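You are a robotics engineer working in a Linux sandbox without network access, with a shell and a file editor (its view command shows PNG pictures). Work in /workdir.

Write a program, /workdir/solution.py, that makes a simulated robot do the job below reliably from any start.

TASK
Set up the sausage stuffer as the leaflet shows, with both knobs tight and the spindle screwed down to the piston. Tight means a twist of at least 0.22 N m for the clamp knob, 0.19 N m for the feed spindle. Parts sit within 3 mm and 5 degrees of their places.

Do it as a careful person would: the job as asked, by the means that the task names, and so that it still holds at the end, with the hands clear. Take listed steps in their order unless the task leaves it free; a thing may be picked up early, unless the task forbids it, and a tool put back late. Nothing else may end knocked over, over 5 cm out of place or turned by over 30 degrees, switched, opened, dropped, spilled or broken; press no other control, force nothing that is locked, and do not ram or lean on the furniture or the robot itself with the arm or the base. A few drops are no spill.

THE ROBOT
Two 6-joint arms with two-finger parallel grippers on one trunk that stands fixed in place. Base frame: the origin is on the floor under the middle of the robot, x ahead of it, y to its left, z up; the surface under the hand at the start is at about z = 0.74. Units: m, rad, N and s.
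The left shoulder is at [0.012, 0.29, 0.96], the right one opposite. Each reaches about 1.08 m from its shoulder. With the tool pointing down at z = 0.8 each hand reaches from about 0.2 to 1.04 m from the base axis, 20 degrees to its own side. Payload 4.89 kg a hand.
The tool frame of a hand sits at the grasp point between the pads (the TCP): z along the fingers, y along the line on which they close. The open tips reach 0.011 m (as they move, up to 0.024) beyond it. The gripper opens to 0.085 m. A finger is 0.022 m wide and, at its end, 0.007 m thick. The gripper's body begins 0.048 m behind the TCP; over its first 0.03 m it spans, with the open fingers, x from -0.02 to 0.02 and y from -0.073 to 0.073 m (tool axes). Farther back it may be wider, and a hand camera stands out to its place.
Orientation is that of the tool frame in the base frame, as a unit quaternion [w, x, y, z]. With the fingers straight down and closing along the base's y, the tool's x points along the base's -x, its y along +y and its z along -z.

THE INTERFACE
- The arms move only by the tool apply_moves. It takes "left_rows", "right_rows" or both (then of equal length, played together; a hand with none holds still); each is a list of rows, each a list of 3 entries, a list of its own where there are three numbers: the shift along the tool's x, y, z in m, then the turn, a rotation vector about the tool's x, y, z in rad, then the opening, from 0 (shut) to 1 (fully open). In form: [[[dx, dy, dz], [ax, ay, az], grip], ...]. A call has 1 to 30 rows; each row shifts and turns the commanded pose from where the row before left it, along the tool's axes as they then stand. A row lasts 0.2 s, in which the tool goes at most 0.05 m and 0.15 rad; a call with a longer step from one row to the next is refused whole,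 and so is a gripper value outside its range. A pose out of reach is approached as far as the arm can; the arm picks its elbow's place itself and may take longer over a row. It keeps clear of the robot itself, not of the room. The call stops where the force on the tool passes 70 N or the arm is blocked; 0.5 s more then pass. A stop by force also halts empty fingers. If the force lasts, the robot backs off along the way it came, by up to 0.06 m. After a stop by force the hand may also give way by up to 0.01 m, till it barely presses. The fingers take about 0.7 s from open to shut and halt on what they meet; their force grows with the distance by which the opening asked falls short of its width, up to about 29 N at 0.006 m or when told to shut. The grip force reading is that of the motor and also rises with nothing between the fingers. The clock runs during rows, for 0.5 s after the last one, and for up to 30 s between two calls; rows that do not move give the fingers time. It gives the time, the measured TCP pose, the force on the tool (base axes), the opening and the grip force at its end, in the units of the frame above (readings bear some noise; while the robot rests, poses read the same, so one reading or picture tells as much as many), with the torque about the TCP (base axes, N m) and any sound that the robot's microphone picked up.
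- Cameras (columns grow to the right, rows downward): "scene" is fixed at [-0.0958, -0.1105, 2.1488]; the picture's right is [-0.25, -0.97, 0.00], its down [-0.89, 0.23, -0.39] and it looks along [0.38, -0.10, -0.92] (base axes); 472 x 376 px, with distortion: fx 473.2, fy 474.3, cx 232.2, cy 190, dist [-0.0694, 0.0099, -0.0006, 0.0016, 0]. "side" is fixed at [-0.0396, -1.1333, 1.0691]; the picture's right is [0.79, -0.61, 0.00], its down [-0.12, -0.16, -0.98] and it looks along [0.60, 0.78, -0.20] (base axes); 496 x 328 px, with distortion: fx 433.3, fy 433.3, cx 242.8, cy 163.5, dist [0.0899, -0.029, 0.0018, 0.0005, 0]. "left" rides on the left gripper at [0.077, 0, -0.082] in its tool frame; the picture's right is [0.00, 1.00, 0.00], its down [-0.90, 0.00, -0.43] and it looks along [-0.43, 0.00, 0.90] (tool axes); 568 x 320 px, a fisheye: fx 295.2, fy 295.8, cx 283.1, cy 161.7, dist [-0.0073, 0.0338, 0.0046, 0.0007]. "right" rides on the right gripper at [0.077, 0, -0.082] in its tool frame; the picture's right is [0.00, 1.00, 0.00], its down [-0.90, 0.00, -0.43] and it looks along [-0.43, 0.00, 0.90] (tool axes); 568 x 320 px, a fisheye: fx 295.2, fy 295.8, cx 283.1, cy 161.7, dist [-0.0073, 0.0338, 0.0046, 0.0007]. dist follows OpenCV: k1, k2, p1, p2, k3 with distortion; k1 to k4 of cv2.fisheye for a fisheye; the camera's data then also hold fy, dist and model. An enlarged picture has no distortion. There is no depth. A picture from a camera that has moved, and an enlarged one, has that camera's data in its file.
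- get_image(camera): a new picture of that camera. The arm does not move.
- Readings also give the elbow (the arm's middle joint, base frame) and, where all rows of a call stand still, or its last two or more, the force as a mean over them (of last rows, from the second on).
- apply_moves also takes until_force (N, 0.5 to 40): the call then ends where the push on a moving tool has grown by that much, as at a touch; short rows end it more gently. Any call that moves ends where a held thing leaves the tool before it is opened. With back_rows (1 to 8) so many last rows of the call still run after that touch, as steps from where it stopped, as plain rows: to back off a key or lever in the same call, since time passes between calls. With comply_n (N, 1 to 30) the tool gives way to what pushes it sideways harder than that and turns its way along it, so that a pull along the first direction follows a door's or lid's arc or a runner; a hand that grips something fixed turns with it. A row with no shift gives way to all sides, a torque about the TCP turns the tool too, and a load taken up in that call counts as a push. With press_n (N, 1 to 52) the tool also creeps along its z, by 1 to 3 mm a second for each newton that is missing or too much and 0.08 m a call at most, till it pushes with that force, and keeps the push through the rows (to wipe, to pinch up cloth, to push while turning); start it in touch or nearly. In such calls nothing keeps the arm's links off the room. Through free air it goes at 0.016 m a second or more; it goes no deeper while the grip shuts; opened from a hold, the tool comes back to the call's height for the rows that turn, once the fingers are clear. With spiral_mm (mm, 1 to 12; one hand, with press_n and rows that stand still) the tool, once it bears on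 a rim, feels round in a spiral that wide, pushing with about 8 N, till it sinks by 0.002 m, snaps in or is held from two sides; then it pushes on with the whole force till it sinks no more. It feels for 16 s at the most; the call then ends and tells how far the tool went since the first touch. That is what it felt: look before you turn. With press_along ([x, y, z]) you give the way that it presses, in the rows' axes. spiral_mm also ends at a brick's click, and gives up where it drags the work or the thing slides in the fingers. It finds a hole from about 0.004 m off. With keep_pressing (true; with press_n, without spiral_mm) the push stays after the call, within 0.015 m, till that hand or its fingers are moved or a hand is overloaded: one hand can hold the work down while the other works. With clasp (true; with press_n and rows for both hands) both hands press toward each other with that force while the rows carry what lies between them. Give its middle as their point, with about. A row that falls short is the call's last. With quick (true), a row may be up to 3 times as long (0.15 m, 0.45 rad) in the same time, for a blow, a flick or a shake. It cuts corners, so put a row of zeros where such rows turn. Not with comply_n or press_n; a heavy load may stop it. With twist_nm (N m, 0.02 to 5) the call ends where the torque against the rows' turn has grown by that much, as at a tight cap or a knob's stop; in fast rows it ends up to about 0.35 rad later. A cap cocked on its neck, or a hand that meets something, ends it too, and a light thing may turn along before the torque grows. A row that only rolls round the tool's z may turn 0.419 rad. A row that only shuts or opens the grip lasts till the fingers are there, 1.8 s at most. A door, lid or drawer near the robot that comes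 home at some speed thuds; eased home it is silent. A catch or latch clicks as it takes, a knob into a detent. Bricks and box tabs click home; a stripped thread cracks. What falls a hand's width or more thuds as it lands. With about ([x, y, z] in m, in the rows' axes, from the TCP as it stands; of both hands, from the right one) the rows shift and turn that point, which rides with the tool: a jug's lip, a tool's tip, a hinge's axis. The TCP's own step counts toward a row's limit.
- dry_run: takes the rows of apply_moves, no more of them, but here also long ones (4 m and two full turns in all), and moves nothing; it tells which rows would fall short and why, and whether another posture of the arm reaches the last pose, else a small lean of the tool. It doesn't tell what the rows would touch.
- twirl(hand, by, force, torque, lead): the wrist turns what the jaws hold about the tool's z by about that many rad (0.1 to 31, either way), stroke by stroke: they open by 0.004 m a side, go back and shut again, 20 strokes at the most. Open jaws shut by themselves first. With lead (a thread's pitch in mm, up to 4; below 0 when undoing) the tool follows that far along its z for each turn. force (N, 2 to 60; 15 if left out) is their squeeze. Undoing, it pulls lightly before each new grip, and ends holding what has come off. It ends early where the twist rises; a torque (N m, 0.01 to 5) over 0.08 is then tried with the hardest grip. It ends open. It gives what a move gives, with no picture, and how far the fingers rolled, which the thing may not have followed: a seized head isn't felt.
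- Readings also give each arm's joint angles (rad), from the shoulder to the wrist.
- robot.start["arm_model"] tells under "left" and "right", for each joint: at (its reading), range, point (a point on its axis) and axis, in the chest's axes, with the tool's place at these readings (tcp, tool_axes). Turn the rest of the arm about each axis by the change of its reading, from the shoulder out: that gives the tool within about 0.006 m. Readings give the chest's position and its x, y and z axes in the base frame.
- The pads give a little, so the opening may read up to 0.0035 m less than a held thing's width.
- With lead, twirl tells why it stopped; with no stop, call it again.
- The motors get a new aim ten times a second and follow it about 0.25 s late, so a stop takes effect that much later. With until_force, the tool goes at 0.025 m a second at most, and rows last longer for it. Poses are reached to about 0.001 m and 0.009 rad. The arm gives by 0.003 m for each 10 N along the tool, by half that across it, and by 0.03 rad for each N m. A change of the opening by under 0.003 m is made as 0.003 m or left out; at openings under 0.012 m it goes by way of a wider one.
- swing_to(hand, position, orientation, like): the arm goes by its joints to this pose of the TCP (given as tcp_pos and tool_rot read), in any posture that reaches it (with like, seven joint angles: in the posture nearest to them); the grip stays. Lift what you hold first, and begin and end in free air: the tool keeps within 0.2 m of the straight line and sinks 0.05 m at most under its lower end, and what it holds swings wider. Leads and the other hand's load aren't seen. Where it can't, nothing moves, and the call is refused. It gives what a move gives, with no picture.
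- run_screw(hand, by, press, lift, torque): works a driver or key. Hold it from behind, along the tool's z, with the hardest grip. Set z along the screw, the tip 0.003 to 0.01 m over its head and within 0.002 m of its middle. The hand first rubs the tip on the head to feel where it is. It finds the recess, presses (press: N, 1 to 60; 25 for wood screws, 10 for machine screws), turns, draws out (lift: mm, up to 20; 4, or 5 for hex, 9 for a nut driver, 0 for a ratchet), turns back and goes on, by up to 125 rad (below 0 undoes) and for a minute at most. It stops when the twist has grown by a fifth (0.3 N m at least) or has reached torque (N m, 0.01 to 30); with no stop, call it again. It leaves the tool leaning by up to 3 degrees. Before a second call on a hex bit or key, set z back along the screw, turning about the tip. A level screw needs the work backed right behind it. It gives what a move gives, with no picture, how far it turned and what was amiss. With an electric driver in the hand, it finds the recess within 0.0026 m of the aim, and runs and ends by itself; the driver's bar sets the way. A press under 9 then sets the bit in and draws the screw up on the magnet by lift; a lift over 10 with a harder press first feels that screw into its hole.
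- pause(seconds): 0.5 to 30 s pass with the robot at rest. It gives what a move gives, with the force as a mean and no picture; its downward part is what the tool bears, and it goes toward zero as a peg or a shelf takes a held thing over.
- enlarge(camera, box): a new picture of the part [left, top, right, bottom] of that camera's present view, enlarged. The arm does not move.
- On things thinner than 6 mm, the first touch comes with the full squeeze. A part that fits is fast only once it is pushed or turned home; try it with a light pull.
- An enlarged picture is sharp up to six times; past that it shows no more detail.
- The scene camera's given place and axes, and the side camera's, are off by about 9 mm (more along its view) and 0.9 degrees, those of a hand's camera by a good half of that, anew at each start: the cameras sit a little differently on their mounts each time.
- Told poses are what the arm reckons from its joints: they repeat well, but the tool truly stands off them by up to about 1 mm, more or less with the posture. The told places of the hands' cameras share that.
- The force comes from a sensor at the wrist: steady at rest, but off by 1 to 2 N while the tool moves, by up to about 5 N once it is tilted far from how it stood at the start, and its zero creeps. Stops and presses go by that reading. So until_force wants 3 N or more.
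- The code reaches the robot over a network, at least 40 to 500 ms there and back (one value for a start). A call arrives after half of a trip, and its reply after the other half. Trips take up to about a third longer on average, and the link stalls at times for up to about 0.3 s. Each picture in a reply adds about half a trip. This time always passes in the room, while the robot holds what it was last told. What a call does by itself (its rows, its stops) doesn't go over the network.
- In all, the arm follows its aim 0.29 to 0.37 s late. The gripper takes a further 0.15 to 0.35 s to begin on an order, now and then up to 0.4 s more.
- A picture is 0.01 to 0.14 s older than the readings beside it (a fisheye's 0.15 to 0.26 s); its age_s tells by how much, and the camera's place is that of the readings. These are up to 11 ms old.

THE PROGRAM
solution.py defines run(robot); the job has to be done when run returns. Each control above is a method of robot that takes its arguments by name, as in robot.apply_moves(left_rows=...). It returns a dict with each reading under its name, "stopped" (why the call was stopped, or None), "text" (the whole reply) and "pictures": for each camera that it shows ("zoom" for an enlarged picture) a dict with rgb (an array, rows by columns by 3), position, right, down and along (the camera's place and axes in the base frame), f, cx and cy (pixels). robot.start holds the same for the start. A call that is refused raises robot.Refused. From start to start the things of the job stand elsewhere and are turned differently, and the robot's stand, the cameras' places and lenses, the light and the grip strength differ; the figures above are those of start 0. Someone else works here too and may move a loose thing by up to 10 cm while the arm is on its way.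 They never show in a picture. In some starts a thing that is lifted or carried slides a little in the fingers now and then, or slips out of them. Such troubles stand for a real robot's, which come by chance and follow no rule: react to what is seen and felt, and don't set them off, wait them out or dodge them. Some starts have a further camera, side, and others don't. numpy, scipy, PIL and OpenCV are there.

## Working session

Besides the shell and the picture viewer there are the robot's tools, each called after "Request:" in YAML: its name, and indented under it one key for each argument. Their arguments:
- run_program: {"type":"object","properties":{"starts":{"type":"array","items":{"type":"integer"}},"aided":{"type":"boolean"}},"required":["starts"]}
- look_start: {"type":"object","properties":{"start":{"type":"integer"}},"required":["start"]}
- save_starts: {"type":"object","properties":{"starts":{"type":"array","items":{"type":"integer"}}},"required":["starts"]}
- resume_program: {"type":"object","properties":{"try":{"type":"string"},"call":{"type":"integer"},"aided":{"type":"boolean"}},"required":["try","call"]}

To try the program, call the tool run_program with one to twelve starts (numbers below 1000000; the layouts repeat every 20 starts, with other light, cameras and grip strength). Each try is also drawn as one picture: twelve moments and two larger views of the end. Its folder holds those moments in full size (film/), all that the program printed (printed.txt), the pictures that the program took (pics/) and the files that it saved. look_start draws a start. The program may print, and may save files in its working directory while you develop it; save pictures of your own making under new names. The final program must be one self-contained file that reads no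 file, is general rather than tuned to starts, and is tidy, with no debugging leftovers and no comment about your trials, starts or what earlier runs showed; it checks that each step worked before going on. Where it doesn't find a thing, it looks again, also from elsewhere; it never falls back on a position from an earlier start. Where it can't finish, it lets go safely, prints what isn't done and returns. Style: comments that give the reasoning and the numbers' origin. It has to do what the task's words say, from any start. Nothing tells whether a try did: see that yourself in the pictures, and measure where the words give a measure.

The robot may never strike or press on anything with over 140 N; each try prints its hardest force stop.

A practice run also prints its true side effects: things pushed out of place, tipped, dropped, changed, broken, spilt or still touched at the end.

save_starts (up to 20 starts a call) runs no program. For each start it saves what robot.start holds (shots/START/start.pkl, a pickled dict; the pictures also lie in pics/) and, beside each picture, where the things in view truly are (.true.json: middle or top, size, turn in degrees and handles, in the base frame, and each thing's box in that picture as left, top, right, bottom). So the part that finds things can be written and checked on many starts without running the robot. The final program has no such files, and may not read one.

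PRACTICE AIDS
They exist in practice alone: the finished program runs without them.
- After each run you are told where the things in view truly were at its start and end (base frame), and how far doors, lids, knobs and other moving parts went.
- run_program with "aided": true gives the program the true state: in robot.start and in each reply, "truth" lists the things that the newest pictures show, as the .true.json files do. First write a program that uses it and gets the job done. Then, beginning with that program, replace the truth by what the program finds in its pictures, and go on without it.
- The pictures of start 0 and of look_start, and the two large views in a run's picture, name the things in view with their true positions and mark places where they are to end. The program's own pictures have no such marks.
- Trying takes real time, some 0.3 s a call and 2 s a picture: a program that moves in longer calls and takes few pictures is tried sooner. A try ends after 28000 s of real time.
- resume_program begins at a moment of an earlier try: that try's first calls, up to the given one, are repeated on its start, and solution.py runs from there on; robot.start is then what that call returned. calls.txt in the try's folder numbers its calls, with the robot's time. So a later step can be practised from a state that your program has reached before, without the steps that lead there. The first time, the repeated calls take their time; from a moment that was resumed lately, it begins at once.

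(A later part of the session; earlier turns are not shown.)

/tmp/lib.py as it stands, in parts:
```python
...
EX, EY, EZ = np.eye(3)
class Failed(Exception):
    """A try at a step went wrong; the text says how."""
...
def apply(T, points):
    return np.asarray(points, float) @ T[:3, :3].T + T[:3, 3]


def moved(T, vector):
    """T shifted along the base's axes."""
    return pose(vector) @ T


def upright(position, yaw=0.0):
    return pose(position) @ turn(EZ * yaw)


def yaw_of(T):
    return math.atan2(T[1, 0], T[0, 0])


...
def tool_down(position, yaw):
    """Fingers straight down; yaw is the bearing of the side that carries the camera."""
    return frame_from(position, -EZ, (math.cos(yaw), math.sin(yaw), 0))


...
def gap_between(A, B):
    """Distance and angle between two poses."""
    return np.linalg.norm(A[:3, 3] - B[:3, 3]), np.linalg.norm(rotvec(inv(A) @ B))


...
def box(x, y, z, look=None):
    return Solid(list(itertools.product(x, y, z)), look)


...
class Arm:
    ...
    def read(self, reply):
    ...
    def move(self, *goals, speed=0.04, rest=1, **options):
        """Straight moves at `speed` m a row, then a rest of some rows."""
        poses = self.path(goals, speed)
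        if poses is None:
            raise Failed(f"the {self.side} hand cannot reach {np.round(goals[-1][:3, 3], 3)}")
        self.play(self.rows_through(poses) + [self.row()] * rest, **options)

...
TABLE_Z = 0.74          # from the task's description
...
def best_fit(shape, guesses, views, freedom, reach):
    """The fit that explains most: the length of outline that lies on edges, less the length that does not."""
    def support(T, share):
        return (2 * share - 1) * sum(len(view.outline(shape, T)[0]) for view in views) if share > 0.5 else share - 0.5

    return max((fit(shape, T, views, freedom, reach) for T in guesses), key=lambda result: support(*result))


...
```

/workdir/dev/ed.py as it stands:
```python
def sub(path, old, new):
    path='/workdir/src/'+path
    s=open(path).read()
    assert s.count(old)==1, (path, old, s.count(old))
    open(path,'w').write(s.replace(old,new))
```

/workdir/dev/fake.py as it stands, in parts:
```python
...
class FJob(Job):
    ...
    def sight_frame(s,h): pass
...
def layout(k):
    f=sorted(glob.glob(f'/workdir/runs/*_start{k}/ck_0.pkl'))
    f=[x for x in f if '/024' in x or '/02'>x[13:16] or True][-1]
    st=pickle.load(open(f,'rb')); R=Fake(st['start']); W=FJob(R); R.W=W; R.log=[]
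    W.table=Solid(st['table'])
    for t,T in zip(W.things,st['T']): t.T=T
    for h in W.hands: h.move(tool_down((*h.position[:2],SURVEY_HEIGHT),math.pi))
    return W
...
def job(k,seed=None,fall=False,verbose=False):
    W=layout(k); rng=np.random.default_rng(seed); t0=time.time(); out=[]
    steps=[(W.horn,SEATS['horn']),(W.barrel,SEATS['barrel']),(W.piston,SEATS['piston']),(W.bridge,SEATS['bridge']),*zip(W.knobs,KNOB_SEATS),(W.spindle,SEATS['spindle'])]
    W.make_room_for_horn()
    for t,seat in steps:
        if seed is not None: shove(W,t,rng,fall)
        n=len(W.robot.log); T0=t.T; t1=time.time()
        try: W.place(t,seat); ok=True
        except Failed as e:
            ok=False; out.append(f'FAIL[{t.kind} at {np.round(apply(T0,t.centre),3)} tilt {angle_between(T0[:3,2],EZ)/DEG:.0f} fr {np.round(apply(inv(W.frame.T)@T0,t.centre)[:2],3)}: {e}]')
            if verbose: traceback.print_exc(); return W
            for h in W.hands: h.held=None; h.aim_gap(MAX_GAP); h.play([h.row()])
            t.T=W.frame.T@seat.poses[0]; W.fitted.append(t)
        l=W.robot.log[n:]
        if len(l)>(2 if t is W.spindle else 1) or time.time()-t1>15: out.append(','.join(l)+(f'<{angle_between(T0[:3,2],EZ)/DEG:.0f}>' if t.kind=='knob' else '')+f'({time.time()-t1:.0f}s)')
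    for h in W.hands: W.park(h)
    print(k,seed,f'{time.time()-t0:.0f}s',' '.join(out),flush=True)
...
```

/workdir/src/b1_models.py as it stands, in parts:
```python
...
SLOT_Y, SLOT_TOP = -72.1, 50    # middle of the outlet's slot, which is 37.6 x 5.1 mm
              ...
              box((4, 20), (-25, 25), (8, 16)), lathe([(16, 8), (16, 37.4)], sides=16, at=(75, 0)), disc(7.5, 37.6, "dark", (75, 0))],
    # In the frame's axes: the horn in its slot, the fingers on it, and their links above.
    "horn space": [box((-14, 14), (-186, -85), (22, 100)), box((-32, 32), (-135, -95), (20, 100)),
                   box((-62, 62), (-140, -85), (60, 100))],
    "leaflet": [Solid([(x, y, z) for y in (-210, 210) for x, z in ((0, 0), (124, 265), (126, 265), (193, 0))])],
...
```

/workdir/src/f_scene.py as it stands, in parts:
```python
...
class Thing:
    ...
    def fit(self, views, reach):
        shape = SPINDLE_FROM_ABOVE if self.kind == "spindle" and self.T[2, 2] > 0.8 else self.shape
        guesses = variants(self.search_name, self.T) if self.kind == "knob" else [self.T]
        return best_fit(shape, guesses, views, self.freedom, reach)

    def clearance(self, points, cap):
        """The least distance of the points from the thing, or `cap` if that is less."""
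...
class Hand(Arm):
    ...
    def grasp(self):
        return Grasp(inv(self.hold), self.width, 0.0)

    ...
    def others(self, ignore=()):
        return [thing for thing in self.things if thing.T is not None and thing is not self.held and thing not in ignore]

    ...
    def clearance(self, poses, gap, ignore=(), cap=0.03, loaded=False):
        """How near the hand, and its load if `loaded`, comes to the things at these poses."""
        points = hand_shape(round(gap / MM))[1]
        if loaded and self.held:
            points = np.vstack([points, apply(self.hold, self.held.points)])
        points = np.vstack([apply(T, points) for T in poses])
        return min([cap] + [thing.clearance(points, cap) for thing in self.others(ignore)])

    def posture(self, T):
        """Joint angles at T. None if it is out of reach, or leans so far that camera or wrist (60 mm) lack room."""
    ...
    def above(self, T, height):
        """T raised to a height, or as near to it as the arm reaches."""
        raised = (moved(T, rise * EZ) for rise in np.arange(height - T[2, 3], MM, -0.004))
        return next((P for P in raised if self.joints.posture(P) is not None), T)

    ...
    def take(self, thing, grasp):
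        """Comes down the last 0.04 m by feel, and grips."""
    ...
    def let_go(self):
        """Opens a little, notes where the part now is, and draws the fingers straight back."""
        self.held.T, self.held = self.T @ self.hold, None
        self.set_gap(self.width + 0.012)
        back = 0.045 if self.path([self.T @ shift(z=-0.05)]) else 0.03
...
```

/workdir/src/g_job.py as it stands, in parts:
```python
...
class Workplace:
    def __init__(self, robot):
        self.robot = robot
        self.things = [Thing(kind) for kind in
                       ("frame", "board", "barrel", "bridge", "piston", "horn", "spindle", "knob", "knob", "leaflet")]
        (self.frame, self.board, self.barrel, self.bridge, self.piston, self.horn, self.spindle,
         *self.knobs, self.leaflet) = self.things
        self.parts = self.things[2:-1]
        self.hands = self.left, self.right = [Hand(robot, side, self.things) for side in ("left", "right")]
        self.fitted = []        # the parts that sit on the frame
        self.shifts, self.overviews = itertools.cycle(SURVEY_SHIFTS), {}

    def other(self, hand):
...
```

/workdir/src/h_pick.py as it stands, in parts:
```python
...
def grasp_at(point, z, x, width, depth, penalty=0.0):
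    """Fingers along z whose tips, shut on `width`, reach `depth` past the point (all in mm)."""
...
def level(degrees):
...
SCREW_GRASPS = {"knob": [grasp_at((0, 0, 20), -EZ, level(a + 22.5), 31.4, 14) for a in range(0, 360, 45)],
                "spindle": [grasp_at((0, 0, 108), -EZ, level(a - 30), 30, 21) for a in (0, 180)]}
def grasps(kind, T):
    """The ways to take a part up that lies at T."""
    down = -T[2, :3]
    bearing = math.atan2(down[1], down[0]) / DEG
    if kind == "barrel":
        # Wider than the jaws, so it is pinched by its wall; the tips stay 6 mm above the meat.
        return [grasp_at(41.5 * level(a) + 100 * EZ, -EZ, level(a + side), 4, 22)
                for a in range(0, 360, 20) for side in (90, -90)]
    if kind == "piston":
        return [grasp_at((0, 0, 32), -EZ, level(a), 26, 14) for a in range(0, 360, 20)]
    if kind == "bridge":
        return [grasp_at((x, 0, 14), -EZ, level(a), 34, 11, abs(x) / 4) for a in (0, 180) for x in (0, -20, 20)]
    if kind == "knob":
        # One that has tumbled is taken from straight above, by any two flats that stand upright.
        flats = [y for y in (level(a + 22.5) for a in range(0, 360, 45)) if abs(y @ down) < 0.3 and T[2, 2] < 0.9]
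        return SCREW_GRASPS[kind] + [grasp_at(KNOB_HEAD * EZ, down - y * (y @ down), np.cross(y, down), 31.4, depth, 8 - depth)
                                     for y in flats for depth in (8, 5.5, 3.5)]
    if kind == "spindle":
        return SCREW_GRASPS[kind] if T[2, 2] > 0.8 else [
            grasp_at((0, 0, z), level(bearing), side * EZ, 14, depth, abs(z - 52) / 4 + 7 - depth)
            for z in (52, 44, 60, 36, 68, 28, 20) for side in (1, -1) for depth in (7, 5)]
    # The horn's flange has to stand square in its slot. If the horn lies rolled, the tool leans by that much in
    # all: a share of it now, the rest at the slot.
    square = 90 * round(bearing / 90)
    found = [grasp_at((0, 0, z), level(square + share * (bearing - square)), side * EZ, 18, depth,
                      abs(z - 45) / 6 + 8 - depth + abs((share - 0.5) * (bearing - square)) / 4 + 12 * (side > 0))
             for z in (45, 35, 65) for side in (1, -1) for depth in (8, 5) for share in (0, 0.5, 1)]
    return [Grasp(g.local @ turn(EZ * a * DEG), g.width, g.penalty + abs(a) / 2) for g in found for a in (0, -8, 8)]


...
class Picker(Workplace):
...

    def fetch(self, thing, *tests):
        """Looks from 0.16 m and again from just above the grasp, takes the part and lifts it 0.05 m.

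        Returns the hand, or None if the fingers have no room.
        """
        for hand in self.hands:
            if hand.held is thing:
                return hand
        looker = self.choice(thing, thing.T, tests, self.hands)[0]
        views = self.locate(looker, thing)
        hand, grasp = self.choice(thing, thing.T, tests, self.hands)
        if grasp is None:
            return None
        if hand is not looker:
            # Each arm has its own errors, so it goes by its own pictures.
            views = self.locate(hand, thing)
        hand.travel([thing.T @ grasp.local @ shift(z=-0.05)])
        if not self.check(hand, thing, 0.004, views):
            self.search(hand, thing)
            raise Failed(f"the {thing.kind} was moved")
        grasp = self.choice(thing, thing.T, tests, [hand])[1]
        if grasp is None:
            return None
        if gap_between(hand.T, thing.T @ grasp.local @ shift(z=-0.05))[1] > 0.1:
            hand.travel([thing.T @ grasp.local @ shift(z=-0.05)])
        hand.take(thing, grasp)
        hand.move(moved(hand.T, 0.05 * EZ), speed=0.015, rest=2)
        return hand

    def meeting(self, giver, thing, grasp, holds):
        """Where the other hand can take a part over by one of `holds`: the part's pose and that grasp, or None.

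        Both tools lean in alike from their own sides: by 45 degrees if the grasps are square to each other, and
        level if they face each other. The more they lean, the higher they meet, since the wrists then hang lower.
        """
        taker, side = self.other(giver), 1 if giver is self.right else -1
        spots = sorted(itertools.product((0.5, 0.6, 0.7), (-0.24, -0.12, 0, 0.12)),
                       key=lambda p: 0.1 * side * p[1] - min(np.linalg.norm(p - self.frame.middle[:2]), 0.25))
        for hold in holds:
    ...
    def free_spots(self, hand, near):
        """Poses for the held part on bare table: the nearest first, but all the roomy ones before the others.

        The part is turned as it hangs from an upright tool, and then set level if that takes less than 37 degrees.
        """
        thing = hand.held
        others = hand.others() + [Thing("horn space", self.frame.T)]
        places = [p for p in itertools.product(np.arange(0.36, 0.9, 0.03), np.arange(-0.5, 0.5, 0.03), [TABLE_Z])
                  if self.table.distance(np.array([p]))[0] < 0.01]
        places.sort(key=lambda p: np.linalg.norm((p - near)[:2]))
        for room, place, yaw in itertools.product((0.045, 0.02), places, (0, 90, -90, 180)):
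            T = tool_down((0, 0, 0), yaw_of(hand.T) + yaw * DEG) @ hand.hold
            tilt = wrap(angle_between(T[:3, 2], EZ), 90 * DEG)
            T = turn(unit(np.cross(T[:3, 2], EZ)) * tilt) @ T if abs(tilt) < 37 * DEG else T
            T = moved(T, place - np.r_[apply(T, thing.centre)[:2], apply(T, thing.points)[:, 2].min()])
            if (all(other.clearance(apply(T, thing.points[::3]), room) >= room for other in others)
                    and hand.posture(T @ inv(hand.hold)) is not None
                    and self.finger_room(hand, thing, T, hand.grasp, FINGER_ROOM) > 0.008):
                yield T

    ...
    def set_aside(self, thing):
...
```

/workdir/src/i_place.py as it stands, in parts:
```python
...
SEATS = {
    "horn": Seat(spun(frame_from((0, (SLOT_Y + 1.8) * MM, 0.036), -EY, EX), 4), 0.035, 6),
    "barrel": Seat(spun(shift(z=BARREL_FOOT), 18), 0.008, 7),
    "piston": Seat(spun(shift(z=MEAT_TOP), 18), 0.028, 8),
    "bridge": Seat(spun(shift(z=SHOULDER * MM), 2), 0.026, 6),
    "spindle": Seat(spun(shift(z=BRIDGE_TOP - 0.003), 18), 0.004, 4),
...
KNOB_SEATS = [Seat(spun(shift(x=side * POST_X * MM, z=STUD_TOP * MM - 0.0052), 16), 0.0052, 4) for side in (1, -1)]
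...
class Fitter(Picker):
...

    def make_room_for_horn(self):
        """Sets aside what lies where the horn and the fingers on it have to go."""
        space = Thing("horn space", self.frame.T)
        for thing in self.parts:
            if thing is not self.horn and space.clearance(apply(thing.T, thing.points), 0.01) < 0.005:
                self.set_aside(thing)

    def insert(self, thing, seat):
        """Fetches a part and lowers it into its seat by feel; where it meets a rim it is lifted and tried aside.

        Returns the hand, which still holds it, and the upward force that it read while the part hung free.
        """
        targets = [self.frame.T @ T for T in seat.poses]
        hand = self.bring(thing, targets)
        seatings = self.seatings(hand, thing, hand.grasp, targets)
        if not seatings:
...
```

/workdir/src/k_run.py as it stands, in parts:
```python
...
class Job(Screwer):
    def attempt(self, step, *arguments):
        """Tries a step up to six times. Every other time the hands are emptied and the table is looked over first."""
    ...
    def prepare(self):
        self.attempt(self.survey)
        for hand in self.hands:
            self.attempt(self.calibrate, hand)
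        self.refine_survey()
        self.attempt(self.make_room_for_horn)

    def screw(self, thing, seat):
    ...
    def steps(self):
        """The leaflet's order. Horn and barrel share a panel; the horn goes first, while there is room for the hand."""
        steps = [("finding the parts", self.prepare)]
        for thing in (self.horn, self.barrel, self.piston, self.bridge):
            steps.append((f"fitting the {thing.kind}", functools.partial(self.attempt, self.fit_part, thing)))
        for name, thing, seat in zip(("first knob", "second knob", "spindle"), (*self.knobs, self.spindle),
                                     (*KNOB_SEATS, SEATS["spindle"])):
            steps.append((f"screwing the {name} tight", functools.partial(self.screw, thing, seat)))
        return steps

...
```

View /tmp/a.png

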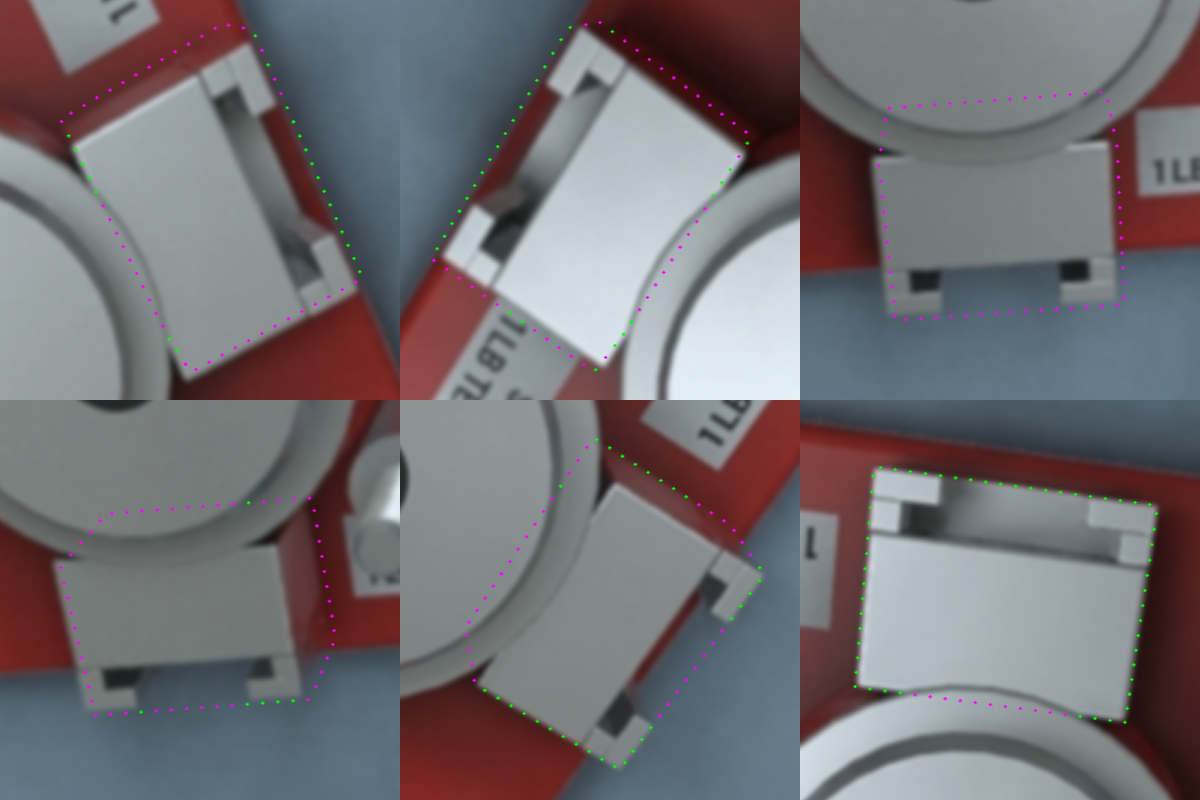

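```bash
cd /workdir && cat > /tmp/e6.py <<'E'
exec(open('/workdir/dev/ed.py').read())
sub('b1_models.py','''    # In the frame's axes: the horn in its slot, the fingers on it, and their links above.
    "horn space": [box((-14, 14), (-186, -85), (22, 100)), box((-32, 32), (-135, -95), (20, 100)),
                   box((-62, 62), (-140, -85), (60, 100))],''','''    # What has to be clear, in the frame's axes: its plate, the horn in its slot, the fingers on that, their links.
    "work space": [box((-100, 100), (-85, 75), (0, 100)), box((-14, 14), (-186, -85), (22, 100)),
                   box((-32, 32), (-135, -95), (20, 100)), box((-62, 62), (-140, -85), (60, 100))],''')
sub('g_job.py','''        self.fitted = []        # the parts that sit on the frame
''','''        self.fitted = []        # the parts that sit on the frame
        self.space = Thing("work space")
''')
sub('h_pick.py','''hand.others() + [Thing("horn space", self.frame.T)]''','''hand.others() + [self.space]''')
sub('h_pick.py','''    if kind == "barrel":
''','''    if kind == "frame":
        return [grasp_at((0, -61, SLOT_TOP), -EZ, side * EY, 48, 22) for side in (-1, 1)]      # by the outlet's block
    if kind == "barrel":
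''')
sub('h_pick.py','''    def fetch(self, thing, *tests):
        """Looks from 0.16 m and again from just above the grasp, takes the part and lifts it 0.05 m.

        Returns the hand, or None if the fingers have no room.
        """
        for hand in self.hands:
            if hand.held is thing:
                return hand
''','''    def seize(self, thing, *tests):
        """Looks from 0.16 m and again from just above the grasp, and grips. Returns the hand; None if none can."""
''')
sub('h_pick.py','''        hand.take(thing, grasp)
        hand.move(moved(hand.T, 0.05 * EZ), speed=0.015, rest=2)
        return hand
''','''        hand.take(thing, grasp)
        return hand

    def fetch(self, thing, *tests):
        """Takes a part up by 0.05 m, unless a hand has it already."""
        for hand in self.hands:
            if hand.held is thing:
                return hand
        hand = self.seize(thing, *tests)
        if hand:
            hand.move(moved(hand.T, 0.05 * EZ), speed=0.015, rest=2)
        return hand
''')
s=open('/workdir/src/i_place.py').read()
a=s.index('    def make_room_for_horn('); b=s.index('    def insert(')
s=s[:a]+'''    def work_place(self):
        """Where the frame is to stand: where it is, if a hand reaches over each screw with 10 mm to spare.

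        Otherwise it is nearer to the robot, by less than the 5 cm that anything may be shifted, and clear of the board.
        """
        tops = [seat.poses[0] @ SCREW_GRASPS["knob"][0].local for seat in KNOB_SEATS]
        tops.append(SEATS["spindle"].poses[0] @ SCREW_GRASPS["spindle"][0].local)
        nearer = [moved(self.frame.T, step * level(a)) for step in (0.03, 0.044) for a in (150, 210, 180)]
        board = apply(self.board.T, self.board.points)
        for T in [self.frame.T] + [T for T in nearer if Thing("work space", T).clearance(board, 0.01) > 0.004]:
            tools = [tool_down((T @ top)[:3, 3] + (0.01, 0, 0.025), math.pi) for top in tops]
            if all(any(hand.posture(tool) is not None for hand in self.hands) for tool in tools):
                break
        return T

    def set_up_frame(self):
        """Sets aside what lies in the work space, and slides the frame there if need be."""
        self.space.T = self.work_place()
        for thing in self.parts:
            if self.space.clearance(apply(thing.T, thing.points), 0.01) < 0.005:
                self.set_aside(thing)
        if gap_between(self.frame.T, self.space.T)[0] > 0.01:
            hand = self.seize(self.frame, lambda _, grasp: grasp.local[2, 2] < -0.99)
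            if hand is None:
                raise Failed("no hand finds a hold on the frame")
            try:
                step = (self.space.T - self.frame.T)[:3, 3] * (1, 1, 0)
                hand.move(moved(hand.T, step), speed=0.004, rest=2, until_force=25)
            finally:
                hand.let_go()
            self.frame.T = upright((*self.frame.T[:2, 3], TABLE_Z), yaw_of(self.frame.T))
            self.sight_frame(hand)
            if gap_between(self.frame.T, self.space.T)[0] > 0.01:
                raise Failed("the frame has not come nearer")

'''+s[b:]
open('/workdir/src/i_place.py','w').write(s)
sub('k_run.py','''        self.attempt(self.make_room_for_horn)
''','')
sub('k_run.py','''        steps = [("finding the parts", self.prepare)]
''','''        steps = [("finding the parts", self.prepare), ("setting up the frame", functools.partial(self.attempt, self.set_up_frame))]
''')
sub('f_scene.py','''        return best_fit(shape, guesses, views, self.freedom, reach)
''','''        T, share = best_fit(shape, guesses, views, self.freedom, reach)
        return moved(T, EZ * max(0, TABLE_Z - apply(T, self.points)[:, 2].min())), share     # nothing is below the table
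''')
E
python3 /tmp/e6.py; python3 - <<'E'
s=open('/workdir/dev/fake.py').read()
s=s.replace("W.make_room_for_horn()","W.set_up_frame(); out+=W.robot.log")
s=s.replace("""    for h in W.hands: h.move(""","""    for t in W.parts:
        t.T=moved(t.T,EZ*(TABLE_Z-apply(t.T,t.points)[:,2].min()))
        while W.board.clearance(apply(t.T,t.points),0.01)<0: t.T=moved(t.T,EZ*0.0005)
    for h in W.hands: h.move(""")
open('/workdir/dev/fake.py','w').write(s)
E
cat > dev/ff.sh <<'E'
#!/bin/bash
# ff.sh mode seed starts... (split over two processes)
export OMP_NUM_THREADS=1 OPENBLAS_NUM_THREADS=1
m=$1; s=$2; shift 2; a=(); b=(); i=0
for k in "$@"; do if (( i++ % 2 )); then a+=($k); else b+=($k); fi; done
python3 /workdir/dev/fake.py $m $s ${a[@]} > /tmp/f1.txt 2>&1 &
python3 /workdir/dev/fake.py $m $s ${b[@]} > /tmp/f2.txt 2>&1; wait
cat /tmp/f1.txt /tmp/f2.txt | sort -n | cut -c1-420
E
chmod +x dev/ff.sh; dev/ff.sh n 0 $(seq 0 16); dev/ff.sh m 1 $(seq 0 16)
```

```text
0 None 9s 
1 None 9s 
2 None 8s 
3 None 11s r:spindle down
4 None 16s l:frame r:knob,down,l:knob<0>(9s)
5 None 9s 
6 None 8s 
7 None 16s l:frame r:knob,down,l:knob<0>(8s)
8 None 9s l:barrel down
9 None 10s 
10 None 8s 
11 None 10s 
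12 None 11s 
13 CRASH Failed('the left hand finds no way to where it has to go') ['  File "/tmp/lib.py", line 1370, in put_down', '    above = hand.travel(moved(T @ inv(hand.hold), 0.025 * EZ) for T in spots)', '  File "/tmp/lib.py", line 965, in travel', '    raise Failed(f"the {self.side} hand finds no way to where it has to go")', 'Failed: the left hand finds no way to where it has to go']
14 None 9s 
15 None 10s 
16 None 9s 
0 100 8s 
1 101 23s l:horn(17s)
2 102 8s 
3 103 10s r:spindle down
4 104 16s l:frame r:knob,down,l:knob<0>(9s)
5 105 20s FAIL[horn at [ 0.773 -0.116  0.757] tilt 92 fr [ 0.063 -0.107]: no hand finds a hold on the horn]
6 106 8s 
7 107 16s l:frame r:knob,down,l:knob<0>(8s)
8 108 10s l:barrel down
9 109 12s 
10 110 8s 
11 111 9s 
12 112 11s 
13 CRASH Failed('the left hand finds no way to where it has to go') ['  File "/tmp/lib.py", line 1370, in put_down', '    above = hand.travel(moved(T @ inv(hand.hold), 0.025 * EZ) for T in spots)', '  File "/tmp/lib.py", line 965, in travel', '    raise Failed(f"the {self.side} hand finds no way to where it has to go")', 'Failed: the left hand finds no way to where it has to go']
14 114 11s 
15 115 11s 
16 116 13s l:barrel,down,l:barrel(6s)
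```

```bash
cd /workdir && wc -l src/*.py && cat b.sh dev/ff.sh
```

```text
   98 src/a_base.py
   63 src/b0_solid.py
   87 src/b1_models.py
  193 src/b_arm.py
   26 src/c_cam.py
  171 src/d_fit.py
  153 src/e_find.py
  213 src/f_scene.py
  170 src/g_job.py
  256 src/h_pick.py
  139 src/i_place.py
  103 src/j_screw.py
   64 src/k_run.py
 1736 total
#!/bin/bash
# build: b.sh [dev main]
cd /workdir
if [ -z "$1" ]; then cat src/*.py > solution.py; else cat src/*.py dev/rec.py "$@" > solution.py; fi
python3 -m py_compile solution.py && wc -l solution.py
#!/bin/bash
# ff.sh mode seed starts... (split over two processes)
export OMP_NUM_THREADS=1 OPENBLAS_NUM_THREADS=1
m=$1; s=$2; shift 2; a=(); b=(); i=0
for k in "$@"; do if (( i++ % 2 )); then a+=($k); else b+=($k); fi; done
python3 /workdir/dev/fake.py $m $s ${a[@]} > /tmp/f1.txt 2>&1 &
python3 /workdir/dev/fake.py $m $s ${b[@]} > /tmp/f2.txt 2>&1; wait
cat /tmp/f1.txt /tmp/f2.txt | sort -n | cut -c1-420
```

```bash
cd /workdir && cat src/a_base.py src/b0_solid.py src/b1_models.py src/b_arm.py
```

```text
import functools
import itertools
import math
from collections import namedtuple

import cv2
import numpy as np
from scipy.ndimage import map_coordinates
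from scipy.spatial import ConvexHull
from scipy.spatial.transform import Rotation

MM = 1e-3
DEG = math.pi / 180
EX, EY, EZ = np.eye(3)


class Failed(Exception):
    """A try at a step went wrong; the text says how."""


# ----------------------------------------------------------------------------
# Poses (4x4 matrices)
# ----------------------------------------------------------------------------

def unit(v):
    v = np.asarray(v, float)
    return v / np.maximum(np.linalg.norm(v, axis=-1, keepdims=True), 1e-12)


def pose(position=(0, 0, 0), axes=None):
    T = np.eye(4)
    T[:3, 3] = position
    if axes is not None:
        T[:3, :3] = axes
    return T


def shift(x=0.0, y=0.0, z=0.0):
    return pose((x, y, z))


def turn(vector):
    return pose(axes=cv2.Rodrigues(np.asarray(vector, float))[0])


def rotvec(T):
    return Rotation.from_matrix(T[:3, :3]).as_rotvec()


def inv(T):
    return pose(-T[:3, :3].T @ T[:3, 3], T[:3, :3].T)


def apply(T, points):
    return np.asarray(points, float) @ T[:3, :3].T + T[:3, 3]


def moved(T, vector):
    """T shifted along the base's axes."""
    return pose(vector) @ T


def upright(position, yaw=0.0):
    return pose(position) @ turn(EZ * yaw)


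def yaw_of(T):
    return math.atan2(T[1, 0], T[0, 0])


def frame_from(position, z, x):
    """The pose with this z axis whose x axis is as near to x as can be."""
    z = unit(z)
    y = unit(np.cross(z, x))
    return pose(position, np.column_stack([np.cross(y, z), y, z]))


def tool_down(position, yaw):
    """Fingers straight down; yaw is the bearing of the side that carries the camera."""
    return frame_from(position, -EZ, (math.cos(yaw), math.sin(yaw), 0))


def angle_between(a, b):
    return math.acos(np.clip(unit(a) @ unit(b), -1, 1))


def swing(a, b):
    """Rotation vector of the shortest turn from direction a to direction b."""
    return unit(np.cross(a, b)) * angle_between(a, b)


def wrap(angle, period=2 * math.pi):
    return (angle + period / 2) % period - period / 2


def gap_between(A, B):
    """Distance and angle between two poses."""
    return np.linalg.norm(A[:3, 3] - B[:3, 3]), np.linalg.norm(rotvec(inv(A) @ B))


# ----------------------------------------------------------------------------
# Shapes. Everything is a list of convex solids; the same solids give the
# outlines to fit, tell what hides what, and keep the hands clear of things.
# ----------------------------------------------------------------------------

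class Solid:
    """A convex piece. `look` names the contrast at its outline (see CONTRAST); None means it is not fitted."""

    def __init__(self, corners_mm, look=None):
        self.corners = np.array(corners_mm, float) * MM
        self.look = look
        self.planes = np.unique(ConvexHull(self.corners).equations.round(7), axis=0)
        self.middle = self.corners.mean(0)
        self.radius = np.linalg.norm(self.corners - self.middle, axis=1).max()

    def distance(self, points):
        """A lower bound of each point's distance from the solid; negative inside."""
        return (points @ self.planes[:, :3].T + self.planes[:, 3]).max(1)

    def entry(self, eye, points):
        """Where the rays from the eye to the points enter the solid (1 is at the point); inf if they miss it."""
        height = self.planes[:, :3] @ eye + self.planes[:, 3]
        rate = (points - eye) @ self.planes[:, :3].T
        crossing = -height / np.where(np.abs(rate) < 1e-12, 1e-12, rate)
        near = np.where(rate < 0, crossing, -np.inf).max(1)
        far = np.where(rate >= 0, crossing, np.inf).min(1)
        return np.where((near < far) & (far > 0), near, np.inf)


def in_sight(eye, points, hiders):
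    """Which points the eye sees past the (shape, pose) pairs. A point just on a hider's near face is seen."""
    seen = np.ones(len(points), bool)
    limit = 1 - 0.7 * MM / np.linalg.norm(points - eye, axis=1)
    for shape, T in hiders:
        there = apply(inv(T), np.vstack([eye, points]))
        for solid in shape:
            seen &= solid.entry(there[0], there[1:]) > limit
    return seen


def placed(shape, T):
    return [Solid(apply(T, solid.corners) / MM, solid.look) for solid in shape]


def box(x, y, z, look=None):
    return Solid(list(itertools.product(x, y, z)), look)


def rings(profile, sides=40, at=(0, 0)):
    """Corners of a body of revolution about z, from (radius, z) pairs."""
    a = np.arange(sides) * 2 * math.pi / sides
    return np.vstack([np.column_stack([at[0] + r * np.cos(a), at[1] + r * np.sin(a), np.full(sides, z)]) for r, z in profile])


def lathe(profile, look=None, sides=40, at=(0, 0)):
    return Solid(rings(profile, sides, at), look)


def disc(radius, z, look, at=(0, 0)):
    """A round mark or a hole's mouth, lying on a face at height z."""
    return lathe([(radius, z), (radius, z + 0.05)], look, at=at)


# The parts' measures (mm) come from enlarged pictures taken from several sides.

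# Frame: origin on the table under the seat's axis, x along the posts, the outlet toward -y.
PLATE_TOP, SEAT_TOP, SHOULDER, STUD_TOP, POST_X = 15, 51, 162, 188, 70
SLOT_Y, SLOT_TOP = -72.1, 50    # middle of the outlet's slot, which is 37.6 x 5.1 mm


def frame_shape():
    bevel = [(0, 1, 1), (1, 0, 1), (1, 1, 0), (0.3, 1, 0.3), (1, 0.3, 0.3), (0.3, 0.3, 1), (0.42, 0.42, 0.42)]
    plate = [(sx * (99.6 - 3.4 * u), -4.95 + sy * (79.6 - 3.4 * v), 9.2 + sz * (5.8 - 3.4 * w))
             for sx, sy, sz in itertools.product((-1, 1), repeat=3) for u, v, w in bevel]
    shape = [Solid(plate, "red"),
             box((32, 92), (-70.1, -50.1), (PLATE_TOP, PLATE_TOP + 0.1), "bright"),     # label
             lathe([(46.5, PLATE_TOP), (46.5, SEAT_TOP - 0.3)]),
             disc(46.85, SEAT_TOP + 0.2, "bright"),
             lathe([(39, SEAT_TOP + 0.4), (39, 57), (36, 59.8)]),                        # spigot inside the barrel
             disc(10.9, 59.9, "dark"),
             box((-24, 24), (-79, -44), (PLATE_TOP, SLOT_TOP))]                          # outlet
    for at in ((POST_X, 0), (-POST_X, 0)):
        shape += [disc(12, 20.8, "bright", at),
                  lathe([(7.8, 21), (7.8, SHOULDER - 0.6)], sides=16, at=at),
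                  disc(8, SHOULDER - 0.3, "white", at),
                  lathe([(3.9, SHOULDER), (3.9, STUD_TOP - 1.5), (2.9, STUD_TOP - 0.5)], "steel", 16, at)]
    return shape


def horn_shape():
    """Origin in the middle of the flange's back, z toward the tip."""
    flange = [(sx * a, sy * b, z) for sx in (-1, 1) for sy in (-1, 1) for a, b in ((18, 15), (15, 18)) for z in (0, 3.6)]
    return [Solid(flange, "white"), lathe([(11.7, 3.6), (8.5, 53)], "white"), lathe([(8.5, 53), (8.05, 112)], "white")]


def spindle_shape(screw):
    """Origin at the screw's tip, z toward the hub, x along the handle."""
    bar = rings([(3.4, 0)], 16)[:, :2]
    return [lathe([(13.5, 84.3), (14.5, 85.3), (14.5, 106), (12.8, 107.8)], "black"), screw,
            *(Solid([(side * x, y, 97.2 + z) for x in (13.5, 50) for y, z in bar], "steel") for side in (-1, 1))]


# From the side the thread mirrors the table and only its core shows. From above its crests make the outline.
SPINDLE_FROM_SIDE = spindle_shape(lathe([(4.6, 0.6), (4.6, 84.3)], "steel", 24))
SPINDLE_FROM_ABOVE = spindle_shape(lathe([(6.8, 3), (6.8, 84.3)], "thread", 24))

# The other parts have their origins in the middle of their undersides.
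SHAPES = {
    "frame": frame_shape(),
    "horn": horn_shape(),
    "spindle": SPINDLE_FROM_SIDE,
    "barrel": [lathe([(42.5, 0), (42.5, 99.5)]), disc(43, 99.9, "white"), disc(40.85, 100, "red")],
    # Of the piston only the land above its blue sealing ring has a plain outline.
    "piston": [lathe([(39, 9.9), (39, 15), (38, 16)], "white"), lathe([(37, 0), (39, 2), (39, 9.4)]),
               lathe([(13, 16), (13, 31), (12, 32)])],
    "bridge": [box((-88, 88), (-17, 17), (0.3, 13.7), "red"), disc(14.1, 14.3, "brass"), disc(7.45, 14.5, "bore"),
               disc(4.75, 13.8, "hole", (POST_X, 0)), disc(4.75, 13.8, "hole", (-POST_X, 0))],
    "knob": [lathe([(17.05, 7.7), (17.05, 20)], "black", 8), lathe([(9, 0), (9, 7.7)], "brass", 24), disc(4.2, -0.1, "bore")],
    "board": [box((-109.3, 109.3), (-44.5, 44.5), (0, 8), "blue"), box((-89, -81), (-20, 20), (8, 20)),
              box((4, 20), (-25, 25), (8, 16)), lathe([(16, 8), (16, 37.4)], sides=16, at=(75, 0)), disc(7.5, 37.6, "dark", (75, 0))],
    # What has to be clear, in the frame's axes: its plate, the horn in its slot, the fingers on that, their links.
    "work space": [box((-100, 100), (-85, 75), (0, 100)), box((-14, 14), (-186, -85), (22, 100)),
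                   box((-32, 32), (-135, -95), (20, 100)), box((-62, 62), (-140, -85), (60, 100))],
    "leaflet": [Solid([(x, y, z) for y in (-210, 210) for x, z in ((0, 0), (124, 265), (126, 265), (193, 0))])],
}

KNOB_HEAD = 13.85      # height of the middle of the knob's head, which is 31.4 across its flats

# What a thing hides, where that differs from its shape: one can look into the barrel, and parts lie on the board.
HIDING = {"barrel": [Solid(rings([(r, z) for r in (41, 43) for z in (0, 100)], 16).reshape(4, 16, 3)[:, [k - 1, k]].reshape(8, 3))
                     for k in range(16)],
          "board": []}


def fingertips(gap):
    """How far the tips reach beyond the TCP: 24 mm when shut and 11 mm when open, on the arc of 57 mm links."""
    return -0.033 + math.sqrt(0.057 ** 2 - (gap / 2 - 0.006) ** 2)


def hand_boxes(gap):
    """The gripper as boxes in the tool's axes (mm): pad, carrier and links of each finger, then body and camera."""
    tip, half = fingertips(gap) / MM, gap / 2 / MM
    boxes = []
    for side in (-1, 1):
        boxes += [((-11, 11), (side * half, side * (half + 7)), (tip - 10, tip)),
                  ((-11, 11), (side * half, side * (half + 12)), (tip - 38, tip - 9)),
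                  ((-19, 19), (side * min(half, 20), side * min(half + 42, 73)), (-78, tip - 38))]
    return boxes + [((-38, 38), (-45, 45), (-145, -72)), ((38, 104), (-22, 22), (-135, -76))]


# ----------------------------------------------------------------------------
# Arms
# ----------------------------------------------------------------------------

MAX_GAP = 0.085
ROW_TURN = 0.14         # rad a row; the interface allows 0.15
ROW_ROLL = 0.40         # rad a row about the tool's z alone; it allows 0.419
JOINT_MARGIN = 0.02     # rad kept from the ends of the joints' ranges


class Kinematics:
    """The arm's joints, from robot.start["arm_model"], to tell beforehand what is in reach."""

    def __init__(self, model, chest):
        self.used = [i for i, (low, high) in enumerate(model["range"]) if high > low]
        self.at = np.array(model["at"])[self.used]
        self.low, self.high = (np.array(model["range"])[self.used] + (JOINT_MARGIN, -JOINT_MARGIN)).T
        self.points = apply(chest, np.array(model["point"])[self.used])
        self.axes = unit(np.array(model["axis"])[self.used]) @ chest[:3, :3].T
        x, _, z = np.array(model["tool_axes"])
        self.tool = chest @ frame_from(model["tcp"], z, x)

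    def roll(self, q):
        """The last joint's angle, counted about the tool's z (one arm's readings are mirrored)."""
        return q[5] * np.sign(self.axes[5] @ self.tool[:3, 2])

    def forward(self, q):
        """The tool's pose, and a point and the direction of each joint's axis."""
        T, points, axes = np.eye(4), [], []
        for point, axis, angle in zip(self.points, self.axes, q - self.at):
            points.append(T[:3, :3] @ point + T[:3, 3])
            axes.append(T[:3, :3] @ axis)
            step = turn(axis * angle)
            step[:3, 3] = point - step[:3, :3] @ point
            T = T @ step
        return T @ self.tool, np.array(points), np.array(axes)

    def solve(self, goal, q):
        """Joint angles near q that reach the goal, or None."""
        q = np.array(q, float)
        for _ in range(30):
            T, points, axes = self.forward(q)
            miss = np.r_[goal[:3, 3] - T[:3, 3], cv2.Rodrigues(goal[:3, :3] @ T[:3, :3].T)[0].ravel()]
            if np.abs(miss).max() < 1e-3:
                return q
            J = np.vstack([np.cross(axes, T[:3, 3] - points).T, axes.T])
            step = np.linalg.solve(J.T @ J + 1e-4 * np.eye(6), J.T @ miss)
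            q += step / max(1.0, np.abs(step).max() / 0.5)
        return None

    def allowed(self, q):
        """Inside the ranges, with the elbow bent and the wrist's axes well apart."""
        return q is not None and (q > self.low).all() and (q < self.high).all() and q[2] > 0.12 and abs(math.sin(q[4])) > 0.3

    def posture(self, goal):
        """Joint angles at the goal, in the same posture as at the start; None if it is out of reach."""
        q = self.at
        for T in between(self.tool, goal, roll_between(self.tool, goal), (0.35, 0.7, 1)):
            found = self.solve(T, q)
            q = q if found is None else found
        if found is not None:
            found[5] = wrap(found[5])
        return found if self.allowed(found) else None

    def follow(self, poses, q):
        """Joint angles at the end of a path, or None if some pose of it is out of reach."""
        for T in poses:
            q = self.solve(T, q)
            if not self.allowed(q):
                return None
        return q


def between(A, B, roll, fractions):
    """Poses on the straight way from A to B: the tool's z swings the short way while the tool rolls by `roll`."""
    lean = swing(A[:3, 2], B[:3, 2])
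    return [pose(A[:3, 3] + s * (B[:3, 3] - A[:3, 3]), (turn(lean * s) @ A @ turn(EZ * roll * s))[:3, :3])
            for s in fractions]


def roll_between(A, B):
    return yaw_of(inv(turn(swing(A[:3, 2], B[:3, 2])) @ A) @ B)


class Arm:
    def __init__(self, robot, side):
        start = robot.start
        self.robot, self.side = robot, side
        chest = pose(start["chest position"], np.array(start["chest axes"]).T)
        self.joints = Kinematics(start["arm_model"][side], chest)
        self.grip = 1.0
        self.read(start)

    def read(self, reply):
        def value(name):
            return np.array(reply[f"{self.side}_{name}"], float)

        self.T = pose(value("tcp_pos"), Rotation.from_quat(np.roll(value("tool_rot"), -1)).as_matrix())
        self.q = value("joint angles")[self.joints.used]
        self.force = value("mean force" if f"{self.side}_mean force" in reply else "contact_force")
        self.torque = value("torque")
        self.gap = float(value("finger_gap"))
        self.stopped = reply.get("stopped")
        self.aim = self.T       # the commanded pose, as far as it is known
        self.reply = reply
        return reply

    @property
    def position(self):
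        return self.T[:3, 3].copy()

    @property
    def roll(self):
        return self.joints.roll(self.q)

    def route(self, start, goal, q):
        """The roll with which a straight move reaches the goal, and the joints there; None if none does."""
        short = roll_between(start, goal)
        for roll in (short, short - math.copysign(2 * math.pi, short)):
            span = max(gap_between(start, goal)[0] / 0.15, angle_between(start[:3, 2], goal[:3, 2]) / 0.4, abs(roll) / 1.5)
            end = self.joints.follow(between(start, goal, roll, np.linspace(0, 1, int(span) + 2)[1:]), q)
            if end is not None:
                return roll, end
        return None

    def path(self, goals, speed=0.04):
        """One pose a row on straight legs through the goals, each begun and ended gently; None if out of reach."""
        poses, start, q = [], self.aim, self.q
        for goal in goals:
            route = self.route(start, goal, q)
            if route is None:
                return None
            roll, q = route
            angle = math.hypot(roll, angle_between(start[:3, 2], goal[:3, 2]))
            count = math.ceil(max(gap_between(start, goal)[0] / speed, angle / ROW_TURN))
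            steps = np.r_[1 / 3, 2 / 3, np.ones(count - 1), 2 / 3, 1 / 3] if count > 1 else np.ones(1)
            poses += between(start, goal, roll, np.cumsum(steps) / steps.sum())
            start = goal
        return poses

    def row(self, step=np.eye(4)):
        return [[float(v) for v in step[:3, 3]], [float(v) for v in rotvec(step)], float(self.grip)]

    def rows_through(self, poses):
        return [self.row(inv(A) @ B) for A, B in zip([self.aim] + poses, poses)]

    def confirms(self, poses):
        """Whether the robot, which also knows its body and its other arm, can follow these poses."""
        rows = self.rows_through(poses[::-math.ceil(len(poses) / 30)][::-1])
        try:
            return "fall short" not in self.robot.dry_run(**{f"{self.side}_rows": rows})["text"]
        except self.robot.Refused:
            return False

    def play(self, rows, **options):
        """Runs rows, 30 to a call, until one call is stopped."""
        for first in range(0, len(rows), 30):
            before = aim = self.aim
            for step, angle, _ in rows[first:first + 30]:
                aim = aim @ pose(step) @ turn(angle)
            self.read(self.robot.apply_moves(**{f"{self.side}_rows": rows[first:first + 30]}, **options))
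            if self.stopped:
                break
            # The joints stick up to 1 mm from their aim. After a short move the sum of the rows therefore tells
            # the commanded pose better than the reading does, which then counts for a third.
            miss = inv(aim) @ self.T
            if gap_between(before, aim)[0] < 0.06 and gap_between(aim, self.T)[0] < 0.002:
                self.aim = aim @ pose(miss[:3, 3] / 3) @ turn(rotvec(miss) / 3)

    def move(self, *goals, speed=0.04, rest=1, **options):
        """Straight moves at `speed` m a row, then a rest of some rows."""
        poses = self.path(goals, speed)
        if poses is None:
            raise Failed(f"the {self.side} hand cannot reach {np.round(goals[-1][:3, 3], 3)}")
        self.play(self.rows_through(poses) + [self.row()] * rest, **options)

    def settle(self, goal, point, tolerance=0.35 * MM):
        """Moves to the goal, and hops there anew until a point of the tool (its own axes) is right, seen from above."""
        self.move(goal, speed=0.01, rest=2)
        for _ in range(4):
            if np.linalg.norm((apply(self.T, point) - apply(goal, point))[:2]) < tolerance:
                break
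            self.move(moved(goal, 0.004 * EZ), goal, speed=0.004, rest=2)

    def aim_gap(self, gap):
        """Sets the opening for the rows to come; 0 is the full grip."""
        self.grip = float(np.clip(gap / MAX_GAP, 0, 1))

    def set_gap(self, gap):
        self.aim_gap(gap)
        self.play([self.row()] * 3)
```

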